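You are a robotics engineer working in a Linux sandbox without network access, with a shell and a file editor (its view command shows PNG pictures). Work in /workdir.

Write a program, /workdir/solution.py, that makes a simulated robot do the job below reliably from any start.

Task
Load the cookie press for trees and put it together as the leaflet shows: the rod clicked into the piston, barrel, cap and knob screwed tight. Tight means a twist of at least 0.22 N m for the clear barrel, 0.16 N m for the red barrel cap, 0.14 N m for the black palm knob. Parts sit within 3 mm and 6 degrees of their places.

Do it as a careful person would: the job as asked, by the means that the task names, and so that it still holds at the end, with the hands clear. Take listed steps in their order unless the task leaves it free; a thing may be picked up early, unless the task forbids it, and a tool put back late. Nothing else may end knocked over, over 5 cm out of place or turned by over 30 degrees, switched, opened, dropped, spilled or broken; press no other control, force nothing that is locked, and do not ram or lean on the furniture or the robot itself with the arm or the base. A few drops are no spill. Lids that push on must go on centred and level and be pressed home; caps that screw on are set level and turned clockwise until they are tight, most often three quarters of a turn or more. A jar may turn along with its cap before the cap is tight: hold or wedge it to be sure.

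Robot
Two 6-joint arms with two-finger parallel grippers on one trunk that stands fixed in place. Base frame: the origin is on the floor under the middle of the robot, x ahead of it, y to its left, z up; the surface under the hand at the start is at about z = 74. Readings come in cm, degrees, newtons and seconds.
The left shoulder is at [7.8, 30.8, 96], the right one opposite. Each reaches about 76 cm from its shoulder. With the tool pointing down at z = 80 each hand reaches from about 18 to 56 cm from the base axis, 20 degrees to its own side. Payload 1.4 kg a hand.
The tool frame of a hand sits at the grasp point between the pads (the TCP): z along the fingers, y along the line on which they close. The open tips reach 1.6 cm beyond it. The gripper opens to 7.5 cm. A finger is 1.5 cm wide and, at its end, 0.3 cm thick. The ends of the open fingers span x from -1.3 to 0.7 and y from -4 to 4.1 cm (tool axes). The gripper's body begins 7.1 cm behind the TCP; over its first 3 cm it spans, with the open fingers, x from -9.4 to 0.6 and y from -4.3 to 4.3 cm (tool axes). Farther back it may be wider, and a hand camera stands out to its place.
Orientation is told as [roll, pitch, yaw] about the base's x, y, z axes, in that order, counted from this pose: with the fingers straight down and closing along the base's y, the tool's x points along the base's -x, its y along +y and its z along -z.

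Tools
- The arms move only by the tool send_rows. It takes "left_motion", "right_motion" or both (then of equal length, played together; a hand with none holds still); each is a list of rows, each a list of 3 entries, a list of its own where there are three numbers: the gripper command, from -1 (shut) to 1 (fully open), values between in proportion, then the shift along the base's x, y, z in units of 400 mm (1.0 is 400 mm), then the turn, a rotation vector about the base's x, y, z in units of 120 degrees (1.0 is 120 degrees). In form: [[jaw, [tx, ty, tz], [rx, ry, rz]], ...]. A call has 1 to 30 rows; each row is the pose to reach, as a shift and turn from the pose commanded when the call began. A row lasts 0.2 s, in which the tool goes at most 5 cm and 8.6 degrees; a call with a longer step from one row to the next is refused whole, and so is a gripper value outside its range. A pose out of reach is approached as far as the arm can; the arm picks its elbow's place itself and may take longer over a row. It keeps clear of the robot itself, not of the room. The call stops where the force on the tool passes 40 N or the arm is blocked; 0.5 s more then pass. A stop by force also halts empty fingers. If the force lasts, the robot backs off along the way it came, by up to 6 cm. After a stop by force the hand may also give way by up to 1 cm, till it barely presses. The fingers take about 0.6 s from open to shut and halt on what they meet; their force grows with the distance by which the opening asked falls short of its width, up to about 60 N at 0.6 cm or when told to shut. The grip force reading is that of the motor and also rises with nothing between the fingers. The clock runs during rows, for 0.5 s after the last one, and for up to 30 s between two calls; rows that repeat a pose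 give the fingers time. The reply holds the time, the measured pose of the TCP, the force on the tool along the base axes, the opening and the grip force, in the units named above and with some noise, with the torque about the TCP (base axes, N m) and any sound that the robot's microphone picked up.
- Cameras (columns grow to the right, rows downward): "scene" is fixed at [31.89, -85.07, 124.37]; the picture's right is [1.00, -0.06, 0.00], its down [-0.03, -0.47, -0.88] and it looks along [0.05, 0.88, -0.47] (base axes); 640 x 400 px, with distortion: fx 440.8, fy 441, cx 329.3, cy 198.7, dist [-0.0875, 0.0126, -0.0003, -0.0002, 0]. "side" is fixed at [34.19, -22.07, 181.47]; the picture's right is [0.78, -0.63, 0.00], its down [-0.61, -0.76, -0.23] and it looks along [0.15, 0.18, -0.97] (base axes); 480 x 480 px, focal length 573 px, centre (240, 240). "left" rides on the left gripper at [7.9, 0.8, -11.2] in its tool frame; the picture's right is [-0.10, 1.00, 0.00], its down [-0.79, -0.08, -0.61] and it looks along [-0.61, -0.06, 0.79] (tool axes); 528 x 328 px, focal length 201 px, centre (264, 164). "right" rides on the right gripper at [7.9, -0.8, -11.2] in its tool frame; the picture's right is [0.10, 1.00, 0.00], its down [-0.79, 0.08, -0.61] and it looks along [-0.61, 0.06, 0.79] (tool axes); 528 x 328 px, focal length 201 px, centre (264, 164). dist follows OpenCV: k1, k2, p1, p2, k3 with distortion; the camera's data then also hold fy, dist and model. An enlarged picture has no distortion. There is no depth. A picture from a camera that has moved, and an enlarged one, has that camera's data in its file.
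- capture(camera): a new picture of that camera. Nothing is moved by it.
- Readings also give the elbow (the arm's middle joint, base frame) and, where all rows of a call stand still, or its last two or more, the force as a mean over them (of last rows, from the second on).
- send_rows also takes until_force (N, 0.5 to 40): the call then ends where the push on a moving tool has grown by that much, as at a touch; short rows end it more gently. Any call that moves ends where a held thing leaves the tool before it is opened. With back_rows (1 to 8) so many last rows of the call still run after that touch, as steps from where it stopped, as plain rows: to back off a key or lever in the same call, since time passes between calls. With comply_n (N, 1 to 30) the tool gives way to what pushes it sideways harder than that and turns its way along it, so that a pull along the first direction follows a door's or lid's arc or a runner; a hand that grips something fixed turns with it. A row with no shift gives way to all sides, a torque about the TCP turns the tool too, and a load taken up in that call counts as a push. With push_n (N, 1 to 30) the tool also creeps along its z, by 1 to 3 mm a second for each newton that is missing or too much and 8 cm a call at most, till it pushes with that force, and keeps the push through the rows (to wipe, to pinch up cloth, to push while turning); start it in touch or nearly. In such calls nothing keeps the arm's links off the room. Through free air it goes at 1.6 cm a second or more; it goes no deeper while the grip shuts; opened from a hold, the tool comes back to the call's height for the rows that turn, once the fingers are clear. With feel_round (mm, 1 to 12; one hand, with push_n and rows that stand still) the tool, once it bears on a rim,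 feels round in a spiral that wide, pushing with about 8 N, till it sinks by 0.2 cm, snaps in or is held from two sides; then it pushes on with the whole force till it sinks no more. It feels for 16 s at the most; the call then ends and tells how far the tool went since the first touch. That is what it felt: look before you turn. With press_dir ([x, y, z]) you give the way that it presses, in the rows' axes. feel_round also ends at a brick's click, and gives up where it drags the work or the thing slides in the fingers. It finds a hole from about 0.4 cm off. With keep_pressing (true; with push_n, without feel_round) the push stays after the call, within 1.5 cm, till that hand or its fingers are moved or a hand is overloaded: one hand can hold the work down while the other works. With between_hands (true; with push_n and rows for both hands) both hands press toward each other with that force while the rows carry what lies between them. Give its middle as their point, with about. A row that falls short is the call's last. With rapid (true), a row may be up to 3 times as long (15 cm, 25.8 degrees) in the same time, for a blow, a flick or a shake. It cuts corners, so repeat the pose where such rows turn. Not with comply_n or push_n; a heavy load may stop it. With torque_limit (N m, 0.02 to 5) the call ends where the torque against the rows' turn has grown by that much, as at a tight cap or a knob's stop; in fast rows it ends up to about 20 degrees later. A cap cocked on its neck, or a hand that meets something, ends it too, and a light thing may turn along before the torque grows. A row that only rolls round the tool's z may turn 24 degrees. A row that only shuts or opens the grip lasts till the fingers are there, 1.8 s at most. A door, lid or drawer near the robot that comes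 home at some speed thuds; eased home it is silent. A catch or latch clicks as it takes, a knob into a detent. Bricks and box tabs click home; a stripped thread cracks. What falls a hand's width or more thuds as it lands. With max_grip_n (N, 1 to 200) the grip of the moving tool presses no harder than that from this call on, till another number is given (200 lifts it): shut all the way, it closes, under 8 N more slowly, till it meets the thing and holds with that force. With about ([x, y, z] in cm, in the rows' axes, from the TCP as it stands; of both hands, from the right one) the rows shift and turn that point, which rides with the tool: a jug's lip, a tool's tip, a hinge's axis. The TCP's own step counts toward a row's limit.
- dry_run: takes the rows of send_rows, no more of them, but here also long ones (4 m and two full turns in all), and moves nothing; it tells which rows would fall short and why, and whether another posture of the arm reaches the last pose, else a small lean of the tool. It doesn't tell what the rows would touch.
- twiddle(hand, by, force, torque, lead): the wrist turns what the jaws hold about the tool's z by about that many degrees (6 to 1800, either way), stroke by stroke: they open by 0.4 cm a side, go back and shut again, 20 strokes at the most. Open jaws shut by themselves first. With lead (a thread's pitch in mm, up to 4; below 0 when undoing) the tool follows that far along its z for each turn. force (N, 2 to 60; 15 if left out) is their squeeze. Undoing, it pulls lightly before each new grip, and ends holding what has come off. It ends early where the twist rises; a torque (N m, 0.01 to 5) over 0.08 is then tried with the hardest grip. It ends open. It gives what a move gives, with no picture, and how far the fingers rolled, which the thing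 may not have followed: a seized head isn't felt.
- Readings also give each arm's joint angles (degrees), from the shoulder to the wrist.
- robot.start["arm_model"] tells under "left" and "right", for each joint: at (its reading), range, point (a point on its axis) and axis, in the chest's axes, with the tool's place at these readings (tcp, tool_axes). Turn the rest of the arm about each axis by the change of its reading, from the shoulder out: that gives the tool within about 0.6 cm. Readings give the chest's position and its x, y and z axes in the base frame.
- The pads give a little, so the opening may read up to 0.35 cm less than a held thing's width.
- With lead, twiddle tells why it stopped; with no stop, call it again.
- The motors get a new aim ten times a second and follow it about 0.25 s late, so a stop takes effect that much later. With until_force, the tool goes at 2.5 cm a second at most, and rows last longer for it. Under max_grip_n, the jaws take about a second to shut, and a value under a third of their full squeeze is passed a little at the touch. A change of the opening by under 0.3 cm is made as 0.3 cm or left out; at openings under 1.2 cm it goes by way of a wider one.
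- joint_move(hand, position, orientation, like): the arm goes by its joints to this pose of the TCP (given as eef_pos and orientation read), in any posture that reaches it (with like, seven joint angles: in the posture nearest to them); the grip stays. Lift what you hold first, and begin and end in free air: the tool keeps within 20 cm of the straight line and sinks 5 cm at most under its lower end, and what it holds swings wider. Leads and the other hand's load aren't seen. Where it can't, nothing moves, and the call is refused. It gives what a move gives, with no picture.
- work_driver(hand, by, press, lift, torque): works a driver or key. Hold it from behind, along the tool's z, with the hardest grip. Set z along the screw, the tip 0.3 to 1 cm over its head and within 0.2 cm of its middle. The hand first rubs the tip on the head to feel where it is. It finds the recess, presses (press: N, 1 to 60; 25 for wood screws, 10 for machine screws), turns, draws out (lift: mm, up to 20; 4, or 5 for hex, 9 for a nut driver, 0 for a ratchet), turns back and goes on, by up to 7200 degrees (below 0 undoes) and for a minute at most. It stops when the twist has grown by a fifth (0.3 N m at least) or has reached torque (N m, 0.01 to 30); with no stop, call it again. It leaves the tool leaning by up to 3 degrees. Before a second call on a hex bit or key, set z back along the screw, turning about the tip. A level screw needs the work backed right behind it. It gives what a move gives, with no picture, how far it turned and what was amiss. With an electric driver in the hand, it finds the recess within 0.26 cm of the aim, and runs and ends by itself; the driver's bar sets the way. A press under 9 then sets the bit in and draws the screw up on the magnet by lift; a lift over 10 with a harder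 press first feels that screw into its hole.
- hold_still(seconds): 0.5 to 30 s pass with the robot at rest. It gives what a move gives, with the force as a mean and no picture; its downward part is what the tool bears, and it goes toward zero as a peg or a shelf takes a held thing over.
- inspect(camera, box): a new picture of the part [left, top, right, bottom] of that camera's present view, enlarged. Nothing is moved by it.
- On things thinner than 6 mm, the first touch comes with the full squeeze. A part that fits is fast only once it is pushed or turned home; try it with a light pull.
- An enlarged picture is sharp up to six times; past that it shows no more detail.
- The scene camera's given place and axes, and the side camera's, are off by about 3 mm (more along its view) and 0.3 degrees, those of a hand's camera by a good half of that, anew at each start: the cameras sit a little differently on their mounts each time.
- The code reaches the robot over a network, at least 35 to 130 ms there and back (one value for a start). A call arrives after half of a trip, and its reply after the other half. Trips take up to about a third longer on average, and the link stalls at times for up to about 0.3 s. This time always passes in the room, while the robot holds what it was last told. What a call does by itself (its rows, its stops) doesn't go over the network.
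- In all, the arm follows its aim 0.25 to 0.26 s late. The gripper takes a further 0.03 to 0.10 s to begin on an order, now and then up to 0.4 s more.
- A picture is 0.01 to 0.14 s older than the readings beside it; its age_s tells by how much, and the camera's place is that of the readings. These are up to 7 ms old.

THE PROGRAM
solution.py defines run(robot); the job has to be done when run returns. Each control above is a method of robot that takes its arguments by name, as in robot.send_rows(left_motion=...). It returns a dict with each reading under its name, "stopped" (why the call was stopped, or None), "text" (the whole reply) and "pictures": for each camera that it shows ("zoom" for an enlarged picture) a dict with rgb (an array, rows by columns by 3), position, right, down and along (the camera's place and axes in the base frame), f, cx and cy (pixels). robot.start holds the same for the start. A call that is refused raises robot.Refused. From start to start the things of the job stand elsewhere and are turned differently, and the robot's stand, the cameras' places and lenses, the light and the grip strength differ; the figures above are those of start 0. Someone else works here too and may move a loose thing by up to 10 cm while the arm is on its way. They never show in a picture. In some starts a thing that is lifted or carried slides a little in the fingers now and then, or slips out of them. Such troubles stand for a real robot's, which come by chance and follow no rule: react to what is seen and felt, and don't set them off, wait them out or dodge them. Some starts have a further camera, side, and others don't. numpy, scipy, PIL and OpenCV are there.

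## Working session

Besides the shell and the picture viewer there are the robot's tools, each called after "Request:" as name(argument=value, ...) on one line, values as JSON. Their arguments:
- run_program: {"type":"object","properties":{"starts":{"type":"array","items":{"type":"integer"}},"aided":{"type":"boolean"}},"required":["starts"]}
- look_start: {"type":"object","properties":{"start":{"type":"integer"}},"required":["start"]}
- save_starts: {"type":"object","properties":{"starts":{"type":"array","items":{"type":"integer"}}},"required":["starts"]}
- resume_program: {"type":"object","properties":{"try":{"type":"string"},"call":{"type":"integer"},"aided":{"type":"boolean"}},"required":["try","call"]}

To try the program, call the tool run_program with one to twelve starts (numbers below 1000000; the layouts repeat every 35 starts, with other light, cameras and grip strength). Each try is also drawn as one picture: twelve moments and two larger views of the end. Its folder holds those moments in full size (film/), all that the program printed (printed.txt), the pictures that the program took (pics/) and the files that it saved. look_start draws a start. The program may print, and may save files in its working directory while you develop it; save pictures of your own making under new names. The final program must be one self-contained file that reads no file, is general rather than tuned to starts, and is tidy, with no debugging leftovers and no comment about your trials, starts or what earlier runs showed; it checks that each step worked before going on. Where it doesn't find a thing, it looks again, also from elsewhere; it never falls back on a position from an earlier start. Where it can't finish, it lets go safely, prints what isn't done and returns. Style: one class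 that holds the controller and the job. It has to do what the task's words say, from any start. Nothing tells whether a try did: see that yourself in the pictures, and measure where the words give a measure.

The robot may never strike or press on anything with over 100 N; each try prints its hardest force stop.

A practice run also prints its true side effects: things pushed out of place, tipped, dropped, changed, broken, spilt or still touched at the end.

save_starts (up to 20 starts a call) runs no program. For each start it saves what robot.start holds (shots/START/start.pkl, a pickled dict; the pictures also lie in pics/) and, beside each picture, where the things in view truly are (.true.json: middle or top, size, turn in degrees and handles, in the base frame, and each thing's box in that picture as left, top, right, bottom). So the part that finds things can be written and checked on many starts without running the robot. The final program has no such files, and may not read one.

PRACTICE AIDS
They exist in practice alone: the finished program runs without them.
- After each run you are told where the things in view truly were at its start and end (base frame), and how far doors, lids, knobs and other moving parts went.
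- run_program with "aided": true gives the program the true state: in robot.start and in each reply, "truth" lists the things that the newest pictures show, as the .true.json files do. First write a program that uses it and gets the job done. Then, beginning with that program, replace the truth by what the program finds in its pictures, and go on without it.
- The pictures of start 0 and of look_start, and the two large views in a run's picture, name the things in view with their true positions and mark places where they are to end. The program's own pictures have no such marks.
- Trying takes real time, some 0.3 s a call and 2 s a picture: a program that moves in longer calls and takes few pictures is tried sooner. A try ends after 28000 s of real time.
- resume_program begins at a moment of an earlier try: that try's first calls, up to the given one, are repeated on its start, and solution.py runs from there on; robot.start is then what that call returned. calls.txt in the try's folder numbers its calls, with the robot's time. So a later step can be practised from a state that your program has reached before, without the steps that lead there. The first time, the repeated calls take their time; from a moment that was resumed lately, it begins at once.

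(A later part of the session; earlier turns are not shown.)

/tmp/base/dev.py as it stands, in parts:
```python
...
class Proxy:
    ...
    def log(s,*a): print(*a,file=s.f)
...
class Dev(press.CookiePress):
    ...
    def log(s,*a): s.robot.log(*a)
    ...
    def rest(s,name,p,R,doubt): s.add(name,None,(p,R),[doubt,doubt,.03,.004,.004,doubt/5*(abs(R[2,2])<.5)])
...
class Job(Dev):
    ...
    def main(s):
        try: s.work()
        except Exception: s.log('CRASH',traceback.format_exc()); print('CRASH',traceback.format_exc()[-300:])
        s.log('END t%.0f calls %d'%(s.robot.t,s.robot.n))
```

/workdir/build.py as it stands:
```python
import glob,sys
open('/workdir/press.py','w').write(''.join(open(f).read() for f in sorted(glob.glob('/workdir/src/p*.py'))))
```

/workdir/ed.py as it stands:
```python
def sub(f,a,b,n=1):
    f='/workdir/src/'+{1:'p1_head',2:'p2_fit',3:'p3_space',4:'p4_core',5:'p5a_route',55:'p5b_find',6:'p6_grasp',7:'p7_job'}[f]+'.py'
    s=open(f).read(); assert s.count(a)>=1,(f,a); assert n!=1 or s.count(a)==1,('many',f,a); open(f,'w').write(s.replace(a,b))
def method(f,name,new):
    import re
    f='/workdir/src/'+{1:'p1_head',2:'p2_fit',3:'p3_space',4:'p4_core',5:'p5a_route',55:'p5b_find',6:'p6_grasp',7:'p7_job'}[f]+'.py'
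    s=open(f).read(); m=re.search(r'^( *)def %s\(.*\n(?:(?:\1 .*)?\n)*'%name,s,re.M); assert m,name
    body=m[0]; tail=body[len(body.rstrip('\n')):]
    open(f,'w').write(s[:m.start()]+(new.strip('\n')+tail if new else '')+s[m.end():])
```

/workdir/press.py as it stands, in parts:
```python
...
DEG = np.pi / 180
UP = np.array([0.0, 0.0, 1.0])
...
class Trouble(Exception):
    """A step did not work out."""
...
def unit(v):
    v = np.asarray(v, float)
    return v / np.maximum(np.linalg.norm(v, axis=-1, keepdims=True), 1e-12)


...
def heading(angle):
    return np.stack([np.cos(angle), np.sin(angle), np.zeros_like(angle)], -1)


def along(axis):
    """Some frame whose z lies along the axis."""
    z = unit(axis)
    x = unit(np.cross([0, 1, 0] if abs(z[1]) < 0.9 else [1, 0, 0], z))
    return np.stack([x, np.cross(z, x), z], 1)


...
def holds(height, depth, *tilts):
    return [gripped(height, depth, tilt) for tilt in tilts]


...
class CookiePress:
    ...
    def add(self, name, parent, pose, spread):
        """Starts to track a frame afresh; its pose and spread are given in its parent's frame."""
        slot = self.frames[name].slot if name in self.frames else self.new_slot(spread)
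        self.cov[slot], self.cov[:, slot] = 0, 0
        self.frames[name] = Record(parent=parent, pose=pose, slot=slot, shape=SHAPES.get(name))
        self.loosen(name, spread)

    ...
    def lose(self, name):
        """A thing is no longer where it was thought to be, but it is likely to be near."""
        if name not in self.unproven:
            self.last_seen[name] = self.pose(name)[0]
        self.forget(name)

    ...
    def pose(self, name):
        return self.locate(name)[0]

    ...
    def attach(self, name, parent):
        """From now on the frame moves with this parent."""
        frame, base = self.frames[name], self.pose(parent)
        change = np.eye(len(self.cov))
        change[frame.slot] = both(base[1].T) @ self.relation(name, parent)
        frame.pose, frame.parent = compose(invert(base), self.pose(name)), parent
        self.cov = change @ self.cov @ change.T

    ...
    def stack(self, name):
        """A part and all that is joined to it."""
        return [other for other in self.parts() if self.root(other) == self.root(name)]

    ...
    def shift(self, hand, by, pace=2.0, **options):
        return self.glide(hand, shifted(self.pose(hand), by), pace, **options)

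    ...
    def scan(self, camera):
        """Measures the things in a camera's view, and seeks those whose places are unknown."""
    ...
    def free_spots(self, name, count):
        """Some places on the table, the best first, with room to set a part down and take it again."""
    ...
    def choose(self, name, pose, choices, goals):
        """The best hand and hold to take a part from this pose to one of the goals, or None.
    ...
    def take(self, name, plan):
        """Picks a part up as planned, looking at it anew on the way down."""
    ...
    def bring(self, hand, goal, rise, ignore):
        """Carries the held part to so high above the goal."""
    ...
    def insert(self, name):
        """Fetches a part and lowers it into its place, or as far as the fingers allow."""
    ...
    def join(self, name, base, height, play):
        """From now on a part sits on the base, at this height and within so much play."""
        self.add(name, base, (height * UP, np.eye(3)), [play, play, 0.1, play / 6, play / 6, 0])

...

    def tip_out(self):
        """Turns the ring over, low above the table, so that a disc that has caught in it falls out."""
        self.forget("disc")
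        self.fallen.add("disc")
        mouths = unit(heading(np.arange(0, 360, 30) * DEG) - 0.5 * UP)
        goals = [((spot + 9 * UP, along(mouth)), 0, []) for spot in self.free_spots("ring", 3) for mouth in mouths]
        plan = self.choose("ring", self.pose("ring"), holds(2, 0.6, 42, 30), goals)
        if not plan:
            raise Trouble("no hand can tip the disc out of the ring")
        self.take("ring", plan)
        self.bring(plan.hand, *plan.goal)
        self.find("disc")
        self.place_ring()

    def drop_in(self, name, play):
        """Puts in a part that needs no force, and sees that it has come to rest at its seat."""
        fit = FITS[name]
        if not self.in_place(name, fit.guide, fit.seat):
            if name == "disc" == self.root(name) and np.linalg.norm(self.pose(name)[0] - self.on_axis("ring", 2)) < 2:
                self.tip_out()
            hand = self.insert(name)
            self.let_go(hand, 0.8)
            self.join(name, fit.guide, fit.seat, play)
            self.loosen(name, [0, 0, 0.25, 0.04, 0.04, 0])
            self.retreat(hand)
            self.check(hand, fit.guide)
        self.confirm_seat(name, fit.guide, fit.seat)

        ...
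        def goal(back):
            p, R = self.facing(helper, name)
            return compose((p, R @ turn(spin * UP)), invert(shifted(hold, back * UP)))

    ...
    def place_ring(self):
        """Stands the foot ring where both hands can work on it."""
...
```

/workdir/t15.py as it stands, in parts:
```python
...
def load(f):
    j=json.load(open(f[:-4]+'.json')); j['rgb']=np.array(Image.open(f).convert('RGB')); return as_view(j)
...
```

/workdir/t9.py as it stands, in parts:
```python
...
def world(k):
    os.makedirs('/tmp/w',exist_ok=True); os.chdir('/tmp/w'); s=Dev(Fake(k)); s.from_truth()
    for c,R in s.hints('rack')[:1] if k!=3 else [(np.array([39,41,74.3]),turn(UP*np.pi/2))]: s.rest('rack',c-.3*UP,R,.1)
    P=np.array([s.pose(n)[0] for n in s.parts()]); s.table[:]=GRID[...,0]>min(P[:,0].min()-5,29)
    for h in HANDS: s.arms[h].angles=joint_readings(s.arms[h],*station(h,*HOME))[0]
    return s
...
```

```bash
cd /workdir; grep -E "^(TAKE|FETCH|SETDOWN|TROUBLE|FORGET|STEP)|@.* disc sup" runs/043_start3/log.txt | sed -e 's/ d\[[^]]*\] r\[[^]]*\]//' | cut -c1-175 | head -48
```

```text
FORGET disc lose
STEP 2 lay the tree disc into the ring t115 wall 0
  @78 left  disc sup 0.69 sur 4 m1.0 sh0.8 disc c[31.56 -3.29 75.97] tilt 20.9 true [32.1, -3.4, 76.0] tilt 21 yaw 151.0 0.07s
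FORGET disc tip_out
TAKE ring right merit 7.0 tool z [ 0.47  0.47 -0.74]
  @82 right disc sup 0.81 sur 4 m1.0 sh0.4 disc c[30.9  -3.85 76.09] tilt 25.6 true [32.1, -3.4, 76.0] tilt 21 yaw 151.0 0.05s
FETCH ring
SETDOWN ring right [31.  5. 74.] [0. 0. 1.]
FETCH disc
TAKE disc right merit 9.5 tool z [ 0.4   0.17 -0.9 ]
  @105 right disc sup 0.09 sur 0 m0.0 sh1.0 REJECT disc c[30.84 -3.87 76.05] tilt 25.6 true [32.3, 5.1, 76.0] tilt 21 yaw 159.0 0.08s
  @106 right disc sup 0.03 sur 0 m0.0 sh1.0 REJECT disc c[30.84 -3.87 76.05] tilt 25.6 true [32.3, 5.1, 76.0] tilt 21 yaw 159.0 0.10s
  @107 right disc sup 0.03 sur 1 m0.0 sh1.0 REJECT disc c[30.84 -3.87 76.05] tilt 25.6 true [32.3, 5.1, 76.0] tilt 21 yaw 159.0 0.10s
FORGET disc lose
TROUBLE the disc has been moved | take:1495 < take:95 < fetch:1651 < fetch:119 < insert:1736 < drop_in:1784
  @126 left  disc sup 0.66 sur 3 m1.0 sh0.9 disc c[31.64  5.44 76.09] tilt 20.1 true [32.3, 5.1, 76.0] tilt 21 yaw 159.0 0.06s
FORGET disc tip_out
TAKE ring right merit 7.4 tool z [ 0.41  0.53 -0.74]
  @132 right disc sup 0.70 sur 8 m1.0 sh0.5 disc c[31.16  4.8  76.72] tilt 7.4 true [32.3, 5.1, 76.0] tilt 21 yaw 159.0 0.05s
FETCH ring
SETDOWN ring right [30. -8. 74.] [0. 0. 1.]
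  @154 scene disc sup 0.48 sur 3 m0.0 sh1.0 REJECT disc c[31.22  4.75 76.7 ] tilt 7.4 true [31.1, -7.7, 76.0] tilt 21 yaw 173.0 0.03s
  @155 scene disc sup 0.13 sur 3 m0.0 sh1.0 REJECT disc c[31.22  4.75 76.7 ] tilt 7.4 true [31.1, -7.7, 76.0] tilt 21 yaw 173.0 0.09s
  @156 scene disc sup 0.22 sur 5 m0.0 sh1.0 REJECT disc c[31.22  4.75 76.7 ] tilt 7.4 true [31.1, -7.7, 76.0] tilt 21 yaw 173.0 0.08s
FORGET disc lose
FETCH disc
  @158 right disc sup 0.85 sur 4 m1.0 sh0.4 disc c[30.17 -7.88 75.93] tilt 22.8 true [31.1, -7.7, 76.0] tilt 21 yaw 173.0 0.05s
TAKE disc right merit 9.2 tool z [ 0.3   0.25 -0.92]
  @161 right disc sup 0.83 sur 6 m1.0 sh0.6 disc c[30.17 -7.82 75.97] tilt 21.3 true [31.1, -7.7, 76.0] tilt 21 yaw 173.0 0.07s
  @162 right disc sup 0.56 sur 6 m1.0 sh0.5 disc c[30.31 -7.76 75.94] tilt 20.8 true [31.1, -7.7, 76.0] tilt 21 yaw 173.0 0.07s
  @165 right disc sup 0.68 sur 0 m1.0 sh0.4 disc c[30.32 -7.77 75.93] tilt 20.8 true [31.1, -7.7, 76.0] tilt 21 yaw 173.0 0.06s
TROUBLE the right hand shut to 5.93 cm instead of 5.0 | clasp:1478 < take:1506 < take:95 < fetch:1651 < fetch:119 < insert:1736 < drop_in:1784
FORGET disc tip_out
TAKE ring left merit 8.4 tool z [-0.09 -0.66 -0.74]
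  @190 right disc sup 0.81 sur 6 m1.0 sh1.0 disc c[50.09  8.5  74.37] tilt 0.7 true [51.1, 8.8, 74.1] tilt 0 yaw -129.0 0.09s
FETCH ring
SETDOWN ring left [29.  2. 74.] [0. 0. 1.]
  @199 scene disc sup 0.77 sur 3 m0.8 sh0.7 disc c[50.37  8.9  74.02] tilt 0.7 true [51.1, 8.8, 74.1] tilt 0 yaw -129.0 0.07s
FETCH disc
TAKE disc left merit 6.7 tool z [ 0.    0.01 -1.  ]
  @202 left  disc sup 0.88 sur 1 m1.0 sh1.0 disc c[50.37  8.88 74.02] tilt 0.8 true [51.1, 8.8, 74.1] tilt 0 yaw -129.0 0.10s
  @203 left  disc sup 0.72 sur 2 m1.0 sh1.0 disc c[50.37  8.89 74.03] tilt 0.8 true [51.1, 8.8, 74.1] tilt 0 yaw -129.0 0.10s
  @204 scene disc sup 0.78 sur 23 m0.9 sh0.7 disc c[50.33  8.84 74.1 ] tilt 0.3 true [51.1, 8.8, 74.1] tilt 0 yaw -129.0 0.07s
  @206 left  disc sup 0.75 sur 1 m1.0 sh1.0 disc c[50.34  8.85 74.1 ] tilt 0.2 true [51.1, 8.8, 74.1] tilt 0 yaw -129.0 0.10s
  @215 left  disc sup 0.87 sur 11 m1.0 sh0.7 disc c[50.5   8.43 78.52] tilt 0.4 true [51.5, 8.5, 78.7] tilt 0 yaw -130.0 0.09s
  @218 left  disc sup 0.87 sur 2 m1.0 sh0.7 disc c[29.49  1.84 79.67] tilt 0.7 true [30.2, 1.7, 79.8] tilt 0 yaw 56.0 0.08s
  @220 scene disc sup 0.86 sur 4 m1.0 sh0.7 disc c[29.45  1.8  79.74] tilt 0.8 true [30.2, 1.7, 79.8] tilt 0 yaw 56.0 0.07s
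  @222 left  disc sup 0.83 sur 0 m1.0 sh0.7 disc c[29.14  1.77 77.85] tilt 0.2 true [29.9, 1.6, 77.9] tilt 0 yaw 56.0 0.08s
```

```bash
cd /workdir; python - <<'E'
from ed import *
method(7,'tip_out','''
    def tip_out(self):
        """Turns the ring over, low above the table, so that a disc that has caught in it falls out."""
        self.attach("disc", "ring")
        mouths = unit(heading(np.arange(0, 360, 30) * DEG) - 0.9 * UP)
        goals = [((spot + 9.5 * UP, along(mouth)), 0, []) for spot in self.free_spots("ring", 3) for mouth in mouths]
        plan = self.choose("ring", self.pose("ring"), holds(2, 0.6, 42, 30), goals)
        if not plan:
            raise Trouble("no hand can tip the disc out of the ring")
        self.take("ring", plan)
        self.bring(plan.hand, *plan.goal)
        for rise in (2, -2):
            self.shift(plan.hand, rise * UP, 4.7)
        self.lose("disc")
        self.fallen.add("disc")
        self.scan("scene")
        self.place_ring()
''')
sub(7,'''                self.tip_out()
''','''                self.tip_out()
                raise Trouble("the disc had caught in the ring")
''')
E
python build.py; cat > t21.py <<'E'
from t9 import *
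for k in (3,22,30,7,15):
    s=world(k); s.rest('ring',s.free_spots('ring',1)[0],np.eye(3),.1); s.join('disc','ring',1.9,.05)
    mouths = unit(heading(np.arange(0, 360, 30) * DEG) - 0.9 * UP)
    goals = [((spot + 9.5 * UP, along(mouth)), 0, []) for spot in s.free_spots("ring", 3) for mouth in mouths]
    t=time.time(); p=s.choose("ring", s.pose("ring"), holds(2, 0.6, 42, 30), goals); print(k,p and (p.hand,p.merit,p.goal[0][0]),time.time()-t)
E
python t21.py
```

```text
3 None 0.44148993492126465
22 None 0.4383859634399414
30 None 0.43132448196411133
7 None 0.43088340759277344
15 None 0.4286801815032959
```

```bash
cd /workdir; cat > t21.py <<'E'
from t9 import *
for k in (3,22,30):
  s=world(k); s.rest('ring',s.free_spots('ring',1)[0],np.eye(3),.1); s.join('disc','ring',1.9,.05)
  for slope in (.5,.7,.9):
   out=[]
   for z in (8,9.5,11,12.5,14):
    for tilts in ((42,),(52,),(-42,),(-52,)):
     mouths = unit(heading(np.arange(0, 360, 30) * DEG) - slope * UP)
     goals = [((spot + z * UP, along(mouth)), 0, []) for spot in s.free_spots("ring", 3) for mouth in mouths]
     p=s.choose("ring", s.pose("ring"), holds(2, 0.6, *tilts), goals); out.append('%.0f'%p.merit if p else '-')
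    out.append('|')
   print(k,slope,*out)
E
python t21.py
```

```text
3 0.5 - 8 - - | 8 9 - - | 9 9 - - | 9 9 - - | 9 9 - - |
3 0.7 - - - - | - 8 - - | 6 9 - - | 7 9 - - | 8 9 - - |
3 0.9 - - - - | - - - - | - 7 - - | - 8 - - | - 8 - - |
22 0.5 - 7 - - | 6 9 - - | 8 9 - - | 8 9 - - | 8 9 - - |
22 0.7 - - - - | - 7 - - | 6 8 - - | 7 8 - - | 7 8 - - |
22 0.9 - - - - | - - - - | - 7 - - | - 7 - - | - 7 - - |
30 0.5 - 8 - - | 8 9 - - | 8 9 - - | 8 9 - - | 9 9 - - |
30 0.7 - - - - | - 8 - - | 7 9 - - | 7 9 - - | 7 9 - - |
30 0.9 - - - - | - - - - | - 7 - - | - 8 - - | - 8 - - |
```

```bash
cd /workdir; python - <<'E'
from ed import *
sub(7,'- 0.9 * UP)','- 0.7 * UP)'); sub(7,'spot + 9.5 * UP','spot + 11 * UP'); sub(7,'holds(2, 0.6, 42, 30)','holds(2, 0.6, 52, 42)')
E
python build.py; grep -B4 "slipped out" runs/0[23]*/log.txt | grep -v "  @\|CHECK\|SHORT" | sed -e 's/runs.//; s/.log.txt//; s/ T \[[^]]*\]//; s/ F \[[^]]*\]//' | cut -c1-200 | tail -42
```

```text
025_start4-#355 t471 send l n2 j-1.00 d[0. 0. 0.] {'max_grip_n': 3} p [49.93, 41.38, 81.62] w 4.09 g 6.4  
025_start4-#356 t474 send l n5 j-1.00 d[-0.04 -0.    5.02]  p [49.81, 41.41, 86.21] w 1.96 g 0.0 stopped in row 5 (left hand): the held thing left the tool; the commanded pose is now the measured one 
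025_start4-#357 t476 hold r  {'seconds': 1} p [26.0, -38.01, 105.5] w 7.49 g 0.0  
025_start4-FORGET dough mind_load
025_start4:TROUBLE the dough slipped out of the left hand | mind_load:999 < play:985 < follow:1013 < glide:1021 < shift:1024 < lift:1365 < take:1358 < take:91 < fetch:1421 < fetch:100 < insert:1495 < 
--
030_start16-#209 t236 send l n24 j-1.00 d[-0.82 53.41 -0.05]  p [32.98, 55.13, 89.18] w 2.66 g 0.0 stopped in row 24 (left hand): the held thing left the tool; the commanded pose is now the measured o
030_start16-#210 t237 hold r  {'seconds': 1} p [26.01, -37.64, 106.05] w 6.99 g 0.1  
030_start16-FORGET barrel mind_load
030_start16:TROUBLE the barrel slipped out of the left hand | mind_load:1032 < play:1018 < play:112 < follow:1046 < travel:1149 < bring:1427 < insert:1574 < set_on_thread:1751 < screw_on:1790
--
030_start2-#153 t178 send r n21 j-1.00 d[-7.66 -0.4   6.52]  p [36.64, -8.85, 91.95] w 2.67 g 0.1 stopped in row 4 (right hand): the held thing left the tool; the commanded pose is now the measured on
030_start2-#154 t179 hold r  {'seconds': 1} p [36.63, -8.86, 91.92] w 0.0 g 40.0  
030_start2-FORGET barrel mind_load
030_start2:TROUBLE the barrel slipped out of the right hand | mind_load:1032 < play:1018 < play:112 < follow:1046 < travel:1149 < bring:1427 < insert:1574 < set_on_thread:1751 < screw_on:1790
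--
032_start16-#39 t45 send l n2 j-1.00 d[0. 0. 0.] {'max_grip_n': 30} p [50.93, 14.43, 76.46] w 5.85 g 27.5  
032_start16-#40 t48 send l n5 j-1.00 d[-0.02  0.02  5.02]  p [50.69, 14.68, 81.18] w 1.37 g 0.1 stopped in row 5 (left hand): the held thing left the tool; the commanded pose is now the measured one {
032_start16-#41 t50 hold r  {'seconds': 1} p [26.14, -37.79, 105.83] w 7.49 g 0.1  
032_start16-FORGET ring lose
032_start16:TROUBLE the ring slipped out of the left hand | mind_load:1059 < play:1028 < play:112 < follow:1073 < glide:1081 < shift:1084 < lift:1454 < take:1447 < take:95 < fetch:1551 < fetch:117 < p
```

```bash
cd /workdir; cat >> dev.py <<'E'
def which(robot):
    import glob
    v=lambda d:np.r_[d['left_eef_pos'],d['right_eef_pos'],d['pictures']['scene']['position']]
    D={int(f.split('/')[-2]):np.linalg.norm(v(pickle.load(open(f,'rb')))-v(robot.start)) for f in glob.glob('/workdir/shots/*/start.pkl')}
    return min(D,key=D.get)
class Dropper(Job):
    """lets the named parts go in the middle of a carry, once each"""
    drops=()
    def follow(s,hand,path,pace,**o):
        a=s.arms[hand]; who=[f.name for f in traceback.extract_stack()[-4:]]
        if a.held in s.drops and 'bring' in who and 'travel' in who and len(s.stack(hand))==1:
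            s.drops=[d for d in s.drops if d!=a.held]; s.log('INJECT',a.held); raw=s.robot.r; rng=np.random.default_rng(s.robot.n)
            class Once:
                Refused=raw.Refused
                def __getattr__(_,n): return getattr(raw,n)
                def send_rows(_,**kw):
                    s.robot.r=raw; m=kw[hand+'_motion']; k=int(len(m)*rng.uniform(.1,.5)); m=m[:k+3]
                    for r in m[k:]: r[0]=min(1.,(a.width+.7)/3.75-1)
                    m+=[[-1.]+m[-1][1:]]*5; r=raw.send_rows(**{hand+'_motion':m[:30]}); r['stopped']='injected'; return r
            s.robot.r=Once()
        return super().follow(hand,path,pace,**o)
E
cat > solution.py <<'E'
import sys; sys.path.insert(0,'/workdir')
from dev import *
def run(robot):
    s=Dropper(robot); s.drops={12:['knob'],28:['piston','collar'],22:['cap','knob'],24:['rod','knob'],30:['collar','cap'],33:['dough','piston','knob'],34:['ring','rod','cap'],27:['disc','piston','rod']}[which(robot)]; s.log('DROPS',s.drops); s.main()
E
python -c "import solution"; sed -i 's/TROUBLE|CRASH/INJECT|TROUBLE|CRASH/' ev
```

```text
(no output)
```

Request:
run_program(starts=[12,28,22,24,30,33,34,27], aided=true)

```text
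start 12: the program ran to its end; ended at 1495 s after 1102 calls; force stops 0; side effects: none; picture: runs/044_start12/film.png
truly, at the start (base frame, cm): foot ring middle [41.6, -1.7, 75.3], turned 114.0 degrees; green tree disc middle [63.6, 15.6, 76.3], turned -135.0 degrees; dough log middle [64.2, 28.1, 77.8], turned -65.0 degrees; white piston middle [58.8, -14.3, 75.1], turned 36.0 degrees; orange stop collar middle [40.8, -27.1, 75.2], turned 139.0 degrees; clear barrel middle [70.6, -4.3, 76.6], turned -82.0 degrees; steel rod middle [44.5, -26.2, 80.1], turned -135.0 degrees; red barrel cap middle [27.1, -32.4, 75.0], turned 151.0 degrees; black palm knob middle [29.8, -11.7, 75.4], turned 10.0 degrees; pink heart disc middle [57.6, 9.5, 76.3], turned -135.0 degrees; yellow star disc middle [69.7, 21.6, 76.3], turned -135.0 degrees
truly, at the end (base frame, cm): foot ring middle [31.7, -1.8, 75.3], turned 37.0 degrees; green tree disc middle [31.6, -1.9, 75.3], turned 128.0 degrees; dough log middle [31.5, -1.8, 79.3], turned -138.0 degrees; white piston middle [31.7, -1.8, 84.2], turned 52.0 degrees; orange stop collar middle [31.7, -1.8, 87.6], turned 171.0 degrees; clear barrel middle [31.7, -1.8, 80.5], turned 131.0 degrees; steel rod middle [31.7, -1.8, 89.4], turned -96.0 degrees; red barrel cap middle [31.7, -1.8, 85.4], turned -65.0 degrees; black palm knob middle [25.7, -7.1, 75.4], turned 74.0 degrees
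Trouble with 'screw the barrel tight': the barrel is the wrong way up
Trouble with 'screw the knob tight': the knob slipped out of the left hand
Trouble with 'screw the knob tight': the knob is nowhere to be seen
Trouble with 'screw the knob tight': the knob is nowhere to be seen
Trouble with 'screw the knob tight': the knob is nowhere to be seen
Trouble with 'screw the knob tight': the knob is nowhere to be seen
Trouble with 'screw the knob tight': the knob is nowhere to be seen
Trouble with 'screw the knob tight': the knob is nowhere to be seen
Trouble with 'screw the knob tight': the knob is nowhere to be seen
Not done: screw the knob tight

start 28: the program ran to its end; ended at 1066 s after 831 calls; force stops 0; side effects: none; picture: runs/044_start28/film.png
truly, at the start (base frame, cm): foot ring middle [29.8, -7.9, 75.3], turned 174.0 degrees; green tree disc middle [34.0, 31.0, 76.3], turned -90.0 degrees; dough log middle [40.0, 13.1, 77.8], turned 173.0 degrees; white piston middle [31.6, -22.5, 75.1], turned -36.0 degrees; orange stop collar middle [46.0, -29.1, 75.2], turned 158.0 degrees; clear barrel middle [54.2, 12.3, 76.6], turned 161.0 degrees; steel rod middle [50.0, -12.0, 80.1], turned -90.0 degrees; red barrel cap middle [56.0, -20.1, 75.0], turned 111.0 degrees; black palm knob middle [47.5, 2.4, 75.4], turned 94.0 degrees; yellow star disc middle [34.0, 39.5, 76.3], turned -90.0 degrees; pink heart disc middle [34.0, 22.5, 76.3], turned -90.0 degrees; white coaster middle [49.0, 35.0, 74.3], turned -90.0 degrees
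truly, at the end (base frame, cm): foot ring middle [28.3, -0.8, 75.3], turned 168.0 degrees; green tree disc middle [28.4, -0.7, 75.3], turned 160.0 degrees; dough log middle [28.4, -0.6, 79.3], turned 123.0 degrees; white piston middle [28.3, -0.9, 84.2], turned -61.0 degrees; orange stop collar middle [28.3, -0.8, 87.6], turned -134.0 degrees; clear barrel middle [28.3, -0.8, 80.5], turned -42.0 degrees; steel rod middle [28.3, -0.8, 89.4], turned -83.0 degrees; red barrel cap middle [28.3, -0.8, 85.4], turned 122.0 degrees; black palm knob middle [28.3, -0.8, 95.2], turned 68.0 degrees; yellow star disc middle [34.0, 39.5, 76.3], turned -90.0 degrees; pink heart disc middle [34.0, 22.5, 76.3], turned -90.0 degrees; white coaster middle [49.0, 35.0, 74.3], turned -90.0 degrees
Trouble with 'stand the foot ring up': the ring slipped out of the right hand
Trouble with 'put the piston in': the piston slipped out of the right hand
Trouble with 'slide the collar on': the collar slipped out of the right hand
The cookie press is ready.

start 22: the program ran to its end; ended at 1441 s after 1176 calls; force stops 0; side effects: none; picture: runs/044_start22/film.png
truly, at the start (base frame, cm): foot ring middle [22.0, -3.3, 75.3], turned 173.0 degrees; green tree disc middle [29.4, 20.7, 76.3], turned -90.0 degrees; dough log middle [53.9, 20.6, 77.8], turned -19.0 degrees; white piston middle [55.7, -6.8, 75.1], turned 72.0 degrees; orange stop collar middle [45.9, -42.1, 75.2], turned 164.0 degrees; clear barrel middle [41.2, 6.3, 76.6], turned 162.0 degrees; steel rod middle [45.0, -22.0, 80.1], turned -90.0 degrees; red barrel cap middle [25.7, -25.3, 75.0], turned -117.0 degrees; black palm knob middle [38.6, -23.0, 75.4], turned -148.0 degrees; pink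 heart disc middle [29.0, 12.5, 76.3], turned -90.0 degrees; yellow star disc middle [29.0, 29.5, 76.3], turned -90.0 degrees; white coaster middle [44.0, 25.0, 74.3], turned -90.0 degrees
truly, at the end (base frame, cm): foot ring middle [26.2, -4.3, 75.3], turned -118.0 degrees; green tree disc middle [26.3, -4.3, 75.3], turned 33.0 degrees; dough log middle [26.0, -4.3, 79.3], turned 102.0 degrees; white piston middle [26.2, -4.3, 84.2], turned -78.0 degrees; orange stop collar middle [26.2, -4.3, 87.6], turned -132.0 degrees; clear barrel middle [26.2, -4.3, 80.5], turned 58.0 degrees; steel rod middle [26.2, -4.3, 89.4], turned 124.0 degrees; red barrel cap middle [26.2, -4.3, 85.4], turned -124.0 degrees; black palm knob middle [34.0, -27.5, 75.4], turned 55.0 degrees; yellow star disc middle [29.0, 29.5, 76.3], turned -90.0 degrees; white coaster middle [44.0, 25.0, 74.3], turned -90.0 degrees; pink heart disc middle [29.0, 12.5, 76.3], turned -90.0 degrees
Trouble with 'screw the barrel tight': the barrel is not tight yet
Trouble with 'screw the barrel tight': the barrel is not tight yet
Trouble with 'screw the cap tight': the cap slipped out of the right hand
Trouble with 'screw the cap tight': the cap is not tight yet
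Trouble with 'screw the knob tight': the knob slipped out of the right hand
Trouble with 'screw the knob tight': the knob has been moved
Trouble with 'screw the knob tight': the knob has been moved
Trouble with 'screw the knob tight': the knob has been moved
Trouble with 'screw the knob tight': the knob has been moved
Trouble with 'screw the knob tight': the knob has been moved
Trouble with 'screw the knob tight': the knob has been moved
Trouble with 'screw the knob tight': the knob has been moved
Not done: screw the knob tight

start 24: the program ran to its end; ended at 507 s after 388 calls; force stops 0; side effects: none; picture: runs/044_start24/film.png
truly, at the start (base frame, cm): foot ring middle [31.8, -9.8, 75.3], turned 78.0 degrees; green tree disc middle [29.0, 25.5, 76.3], turned -90.0 degrees; dough log middle [51.9, 1.7, 77.8], turned -115.0 degrees; white piston middle [30.4, 7.7, 75.1], turned -3.0 degrees; orange stop collar middle [19.5, -22.2, 75.2], turned -90.0 degrees; clear barrel middle [22.3, -4.1, 76.6], turned -109.0 degrees; steel rod middle [45.0, -17.0, 80.1], turned -90.0 degrees; red barrel cap middle [31.6, -24.1, 75.0], turned -51.0 degrees; black palm knob middle [44.4, 4.0, 75.4], turned -169.0 degrees; yellow star disc middle [29.0, 34.5, 76.3], turned -90.0 degrees; white coaster middle [44.0, 30.0, 74.3], turned -90.0 degrees; pink heart disc middle [29.0, 17.5, 76.3], turned -90.0 degrees; leaflet middle [73.6, -6.2, 87.3], turned -88.0 degrees
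truly, at the end (base frame, cm): foot ring middle [33.8, -7.8, 75.3], turned 44.0 degrees; green tree disc middle [33.8, -7.7, 75.3], turned -94.0 degrees; dough log middle [33.9, -7.8, 79.3], turned -140.0 degrees; white piston middle [33.8, -7.8, 84.2], turned 4.0 degrees; orange stop collar middle [19.5, -22.2, 75.2], turned -90.0 degrees; clear barrel middle [33.8, -7.8, 80.5], turned -169.0 degrees; steel rod middle [45.8, -16.8, 77.6], turned -43.0 degrees; red barrel cap middle [31.6, -24.1, 75.0], turned -51.0 degrees; black palm knob middle [44.4, 4.0, 75.4], turned -169.0 degrees; yellow star disc middle [29.0, 34.5, 76.3], turned -90.0 degrees; pink heart disc middle [29.0, 17.5, 76.3], turned -90.0 degrees; white coaster middle [44.0, 30.0, 74.3], turned -90.0 degrees
Trouble with 'screw the barrel tight': the barrel is the wrong way up
Trouble with 'click the rod into the piston': the rod slipped out of the right hand
Trouble with 'click the rod into the piston': no hand can take the rod
Trouble with 'click the rod into the piston': no hand can take the rod
Trouble with 'click the rod into the piston': no hand can take the rod
Trouble with 'click the rod into the piston': no hand can take the rod
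Trouble with 'click the rod into the piston': no hand can take the rod
Trouble with 'click the rod into the piston': no hand can take the rod
Trouble with 'click the rod into the piston': no hand can take the rod
Not done: click the rod into the piston; screw the cap tight; slide the collar on; screw the knob tight

start 30: the program ran to its end; ended at 1116 s after 800 calls; force stops 0; side effects: none; picture: runs/044_start30/film.png
truly, at the start (base frame, cm): foot ring middle [52.7, -15.6, 75.3], turned -151.0 degrees; green tree disc middle [39.0, 21.0, 76.3], turned -90.0 degrees; dough log middle [30.5, 7.7, 77.8], turned -59.0 degrees; white piston middle [38.9, -36.1, 75.1], turned -118.0 degrees; orange stop collar middle [42.5, -24.8, 75.2], turned -47.0 degrees; clear barrel middle [53.5, 9.8, 76.6], turned -19.0 degrees; steel rod middle [55.0, -22.0, 80.1], turned -90.0 degrees; red barrel cap middle [47.0, -36.6, 75.0], turned 175.0 degrees; black palm knob middle [39.5, -15.9, 75.4], turned -126.0 degrees; pink heart disc middle [39.0, 12.5, 76.3], turned -90.0 degrees; yellow star disc middle [39.0, 29.5, 76.3], turned -90.0 degrees; white coaster middle [54.0, 25.0, 74.3], turned -90.0 degrees
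truly, at the end (base frame, cm): foot ring middle [30.5, -4.3, 75.3], turned 153.0 degrees; green tree disc middle [30.5, -4.3, 75.3], turned 174.0 degrees; dough log middle [30.5, -4.3, 79.3], turned -97.0 degrees; white piston middle [30.5, -4.3, 84.2], turned -89.0 degrees; orange stop collar middle [30.5, -4.3, 87.6], turned -113.0 degrees; clear barrel middle [30.5, -4.3, 80.5], turned 161.0 degrees; steel rod middle [30.5, -4.3, 89.4], turned -94.0 degrees; red barrel cap middle [30.5, -4.3, 85.4], turned -54.0 degrees; black palm knob middle [30.5, -4.3, 95.2], turned -124.0 degrees; yellow star disc middle [39.0, 29.5, 76.3], turned -90.0 degrees; pink heart disc middle [39.0, 12.5, 76.3], turned -90.0 degrees; white coaster middle [54.0, 25.0, 74.3], turned -90.0 degrees
Trouble with 'stand the foot ring up': the ring is not where it was
Trouble with 'screw the barrel tight': the barrel is the wrong way up
Trouble with 'screw the cap tight': the cap slipped out of the right hand
Trouble with 'slide the collar on': the collar slipped out of the right hand
The cookie press is ready.

start 33: the program ran to its end; ended at 1569 s after 1251 calls; force stops 0; side effects: none; picture: runs/044_start33/film.png
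truly, at the start (base frame, cm): foot ring middle [44.2, -20.3, 75.3], turned -105.0 degrees; green tree disc middle [34.2, 15.7, 76.3], turned -91.0 degrees; dough log middle [63.4, 22.1, 77.8], turned -30.0 degrees; white piston middle [42.6, -38.8, 75.1], turned -165.0 degrees; orange stop collar middle [52.3, -23.5, 75.2], turned -108.0 degrees; clear barrel middle [26.1, 2.2, 76.6], turned -133.0 degrees; steel rod middle [50.0, -27.0, 80.1], turned -90.0 degrees; red barrel cap middle [42.4, -1.7, 75.0], turned 150.0 degrees; black palm knob middle [56.0, -9.2, 75.4], turned 63.0 degrees; pink heart disc middle [34.0, 7.5, 76.3], turned -90.0 degrees; yellow star disc middle [34.0, 24.5, 76.3], turned -90.0 degrees; white coaster middle [49.0, 20.0, 74.3], turned -90.0 degrees
truly, at the end (base frame, cm): foot ring middle [30.6, -7.1, 75.3], turned -153.0 degrees; green tree disc middle [30.6, -7.0, 75.3], turned 157.0 degrees; dough log middle [30.6, -7.0, 79.3], turned 2.0 degrees; white piston middle [30.5, -7.1, 84.2], turned -84.0 degrees; orange stop collar middle [30.5, -7.1, 87.6], turned -114.0 degrees; clear barrel middle [30.6, -7.1, 80.5], turned 155.0 degrees; steel rod middle [30.5, -7.1, 89.4], turned -63.0 degrees; red barrel cap middle [30.6, -7.1, 85.4], turned -179.0 degrees; black palm knob middle [57.5, -8.8, 75.8], turned 81.0 degrees; yellow star disc middle [34.0, 24.5, 76.3], turned -90.0 degrees; white coaster middle [49.0, 20.0, 74.3], turned -90.0 degrees; pink heart disc middle [34.0, 7.5, 76.3], turned -90.0 degrees
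Trouble with 'screw the barrel tight': the barrel is the wrong way up
Trouble with 'load the dough': the dough slipped out of the left hand
Trouble with 'put the piston in': the piston slipped out of the right hand
Trouble with 'screw the knob tight': the knob slipped out of the right hand
Trouble with 'screw the knob tight': the knob is nowhere to be seen
Trouble with 'screw the knob tight': the knob is nowhere to be seen
Trouble with 'screw the knob tight': the knob is nowhere to be seen
Trouble with 'screw the knob tight': the knob is nowhere to be seen
Trouble with 'screw the knob tight': the knob is nowhere to be seen
Trouble with 'screw the knob tight': the knob is nowhere to be seen
Trouble with 'screw the knob tight': the knob is nowhere to be seen
Not done: screw the knob tight

start 34: the program ran to its end; ended at 512 s after 416 calls; force stops 0; side effects: none; picture: runs/044_start34/film.png
truly, at the start (base frame, cm): foot ring middle [42.3, -22.6, 75.3], turned 47.0 degrees; green tree disc middle [34.0, 21.0, 76.3], turned -90.0 degrees; dough log middle [51.7, 4.1, 77.8], turned -177.0 degrees; white piston middle [50.6, -41.6, 75.1], turned -100.0 degrees; orange stop collar middle [31.5, -28.1, 75.2], turned 10.0 degrees; clear barrel middle [60.0, 0.0, 76.6], turned 89.0 degrees; steel rod middle [50.0, -22.0, 80.1], turned -90.0 degrees; red barrel cap middle [32.4, -52.4, 75.0], turned 88.0 degrees; black palm knob middle [45.0, -5.6, 75.4], turned -156.0 degrees; yellow star disc middle [34.0, 29.5, 76.3], turned -90.0 degrees; white coaster middle [49.0, 25.0, 74.3], turned -90.0 degrees; pink heart disc middle [34.0, 12.5, 76.3], turned -90.0 degrees
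truly, at the end (base frame, cm): foot ring middle [28.3, -2.2, 75.3], turned 49.0 degrees; green tree disc middle [28.2, -2.2, 75.3], turned -164.0 degrees; dough log middle [28.1, -2.1, 79.3], turned 160.0 degrees; white piston middle [28.3, -2.1, 84.2], turned 11.0 degrees; orange stop collar middle [31.5, -28.1, 75.2], turned 10.0 degrees; clear barrel middle [28.3, -2.2, 80.5], turned -123.0 degrees; steel rod middle [48.7, -7.0, 74.6], turned 92.0 degrees; red barrel cap middle [32.4, -52.4, 75.0], turned 88.0 degrees; black palm knob middle [44.9, -4.5, 75.4], turned -163.0 degrees; yellow star disc middle [34.0, 29.5, 76.3], turned -90.0 degrees; pink heart disc middle [34.0, 12.5, 76.3], turned -90.0 degrees; white coaster middle [49.0, 25.0, 74.3], turned -90.0 degrees
Trouble with 'stand the foot ring up': the ring has been moved
Trouble with 'stand the foot ring up': the ring slipped out of the right hand
Trouble with 'screw the barrel tight': the barrel is the wrong way up
Trouble with 'click the rod into the piston': the rod slipped out of the right hand
Trouble with 'click the rod into the piston': no hand can take the rod
Trouble with 'click the rod into the piston': no hand can take the rod
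Trouble with 'click the rod into the piston': no hand can take the rod
Trouble with 'click the rod into the piston': no hand can take the rod
Trouble with 'click the rod into the piston': no hand can take the rod
Trouble with 'click the rod into the piston': no hand can take the rod
Trouble with 'click the rod into the piston': no hand can take the rod
Not done: click the rod into the piston; screw the cap tight; slide the collar on; screw the knob tight

start 27: the program ran to its end; ended at 410 s after 322 calls; force stops 0; side effects: cp barrel is still touched; picture: runs/044_start27/film.png
truly, at the start (base frame, cm): foot ring middle [22.6, 2.6, 75.3], turned -125.0 degrees; green tree disc middle [29.0, 36.2, 76.3], turned -93.0 degrees; dough log middle [57.1, 41.9, 77.8], turned -54.0 degrees; white piston middle [30.0, -8.5, 75.1], turned 33.0 degrees; orange stop collar middle [26.4, -23.1, 75.2], turned 13.0 degrees; clear barrel middle [50.3, 14.7, 76.6], turned -16.0 degrees; steel rod middle [45.0, -7.0, 80.1], turned -90.0 degrees; red barrel cap middle [45.1, 1.7, 75.0], turned 161.0 degrees; black palm knob middle [41.4, -16.2, 75.4], turned 12.0 degrees; pink heart disc middle [29.0, 27.5, 76.3], turned -90.0 degrees; yellow star disc middle [29.0, 44.5, 76.3], turned -90.0 degrees
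truly, at the end (base frame, cm): foot ring middle [27.8, 3.5, 88.7], turned -84.0 degrees; green tree disc middle [27.8, 3.6, 88.8], turned 155.0 degrees; dough log middle [57.1, 41.9, 77.8], turned -54.0 degrees; white piston middle [30.0, -8.5, 75.1], turned 33.0 degrees; orange stop collar middle [26.4, -23.1, 75.2], turned 13.0 degrees; clear barrel middle [27.6, 3.0, 93.9], turned -146.0 degrees; steel rod middle [45.0, -7.0, 80.1], turned -90.0 degrees; red barrel cap middle [45.1, 1.7, 75.0], turned 161.0 degrees; black palm knob middle [41.4, -16.2, 75.4], turned 12.0 degrees; pink heart disc middle [28.8, 27.5, 76.3], turned -90.0 degrees; white coaster middle [44.0, 40.0, 74.3], turned -90.0 degrees; yellow star disc middle [29.0, 44.5, 76.3], turned -90.0 degrees
Trouble with 'lay the tree disc into the ring': the disc slipped out of the left hand
Trouble with 'screw the barrel tight': the barrel is the wrong way up
Trouble with 'screw the barrel tight': the left hand shut to 0.0 cm instead of 5.9
Trouble with 'screw the barrel tight': the left arm finds no free way
Trouble with 'screw the barrel tight': the left arm was stopped on its way
Trouble with 'screw the barrel tight': the left arm finds no free way
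Trouble with 'screw the barrel tight': the left arm finds no free way
Trouble with 'screw the barrel tight': the left arm finds no free way
Trouble with 'screw the barrel tight': the left arm finds no free way
Trouble with 'clear the hands': the left arm finds no free way
Trouble with 'clear the hands': the left arm finds no free way
Trouble with 'clear the hands': the left arm finds no free way
Trouble with 'clear the hands': the left arm finds no free way
Trouble with 'clear the hands': the left arm finds no free way
Trouble with 'clear the hands': the left arm finds no free way
Trouble with 'clear the hands': the left arm finds no free way
Trouble with 'clear the hands': the left arm finds no free way
Not done: screw the barrel tight; load the dough; put the piston in; click the rod into the piston; screw the cap tight; slide the collar on; screw the knob tight
```

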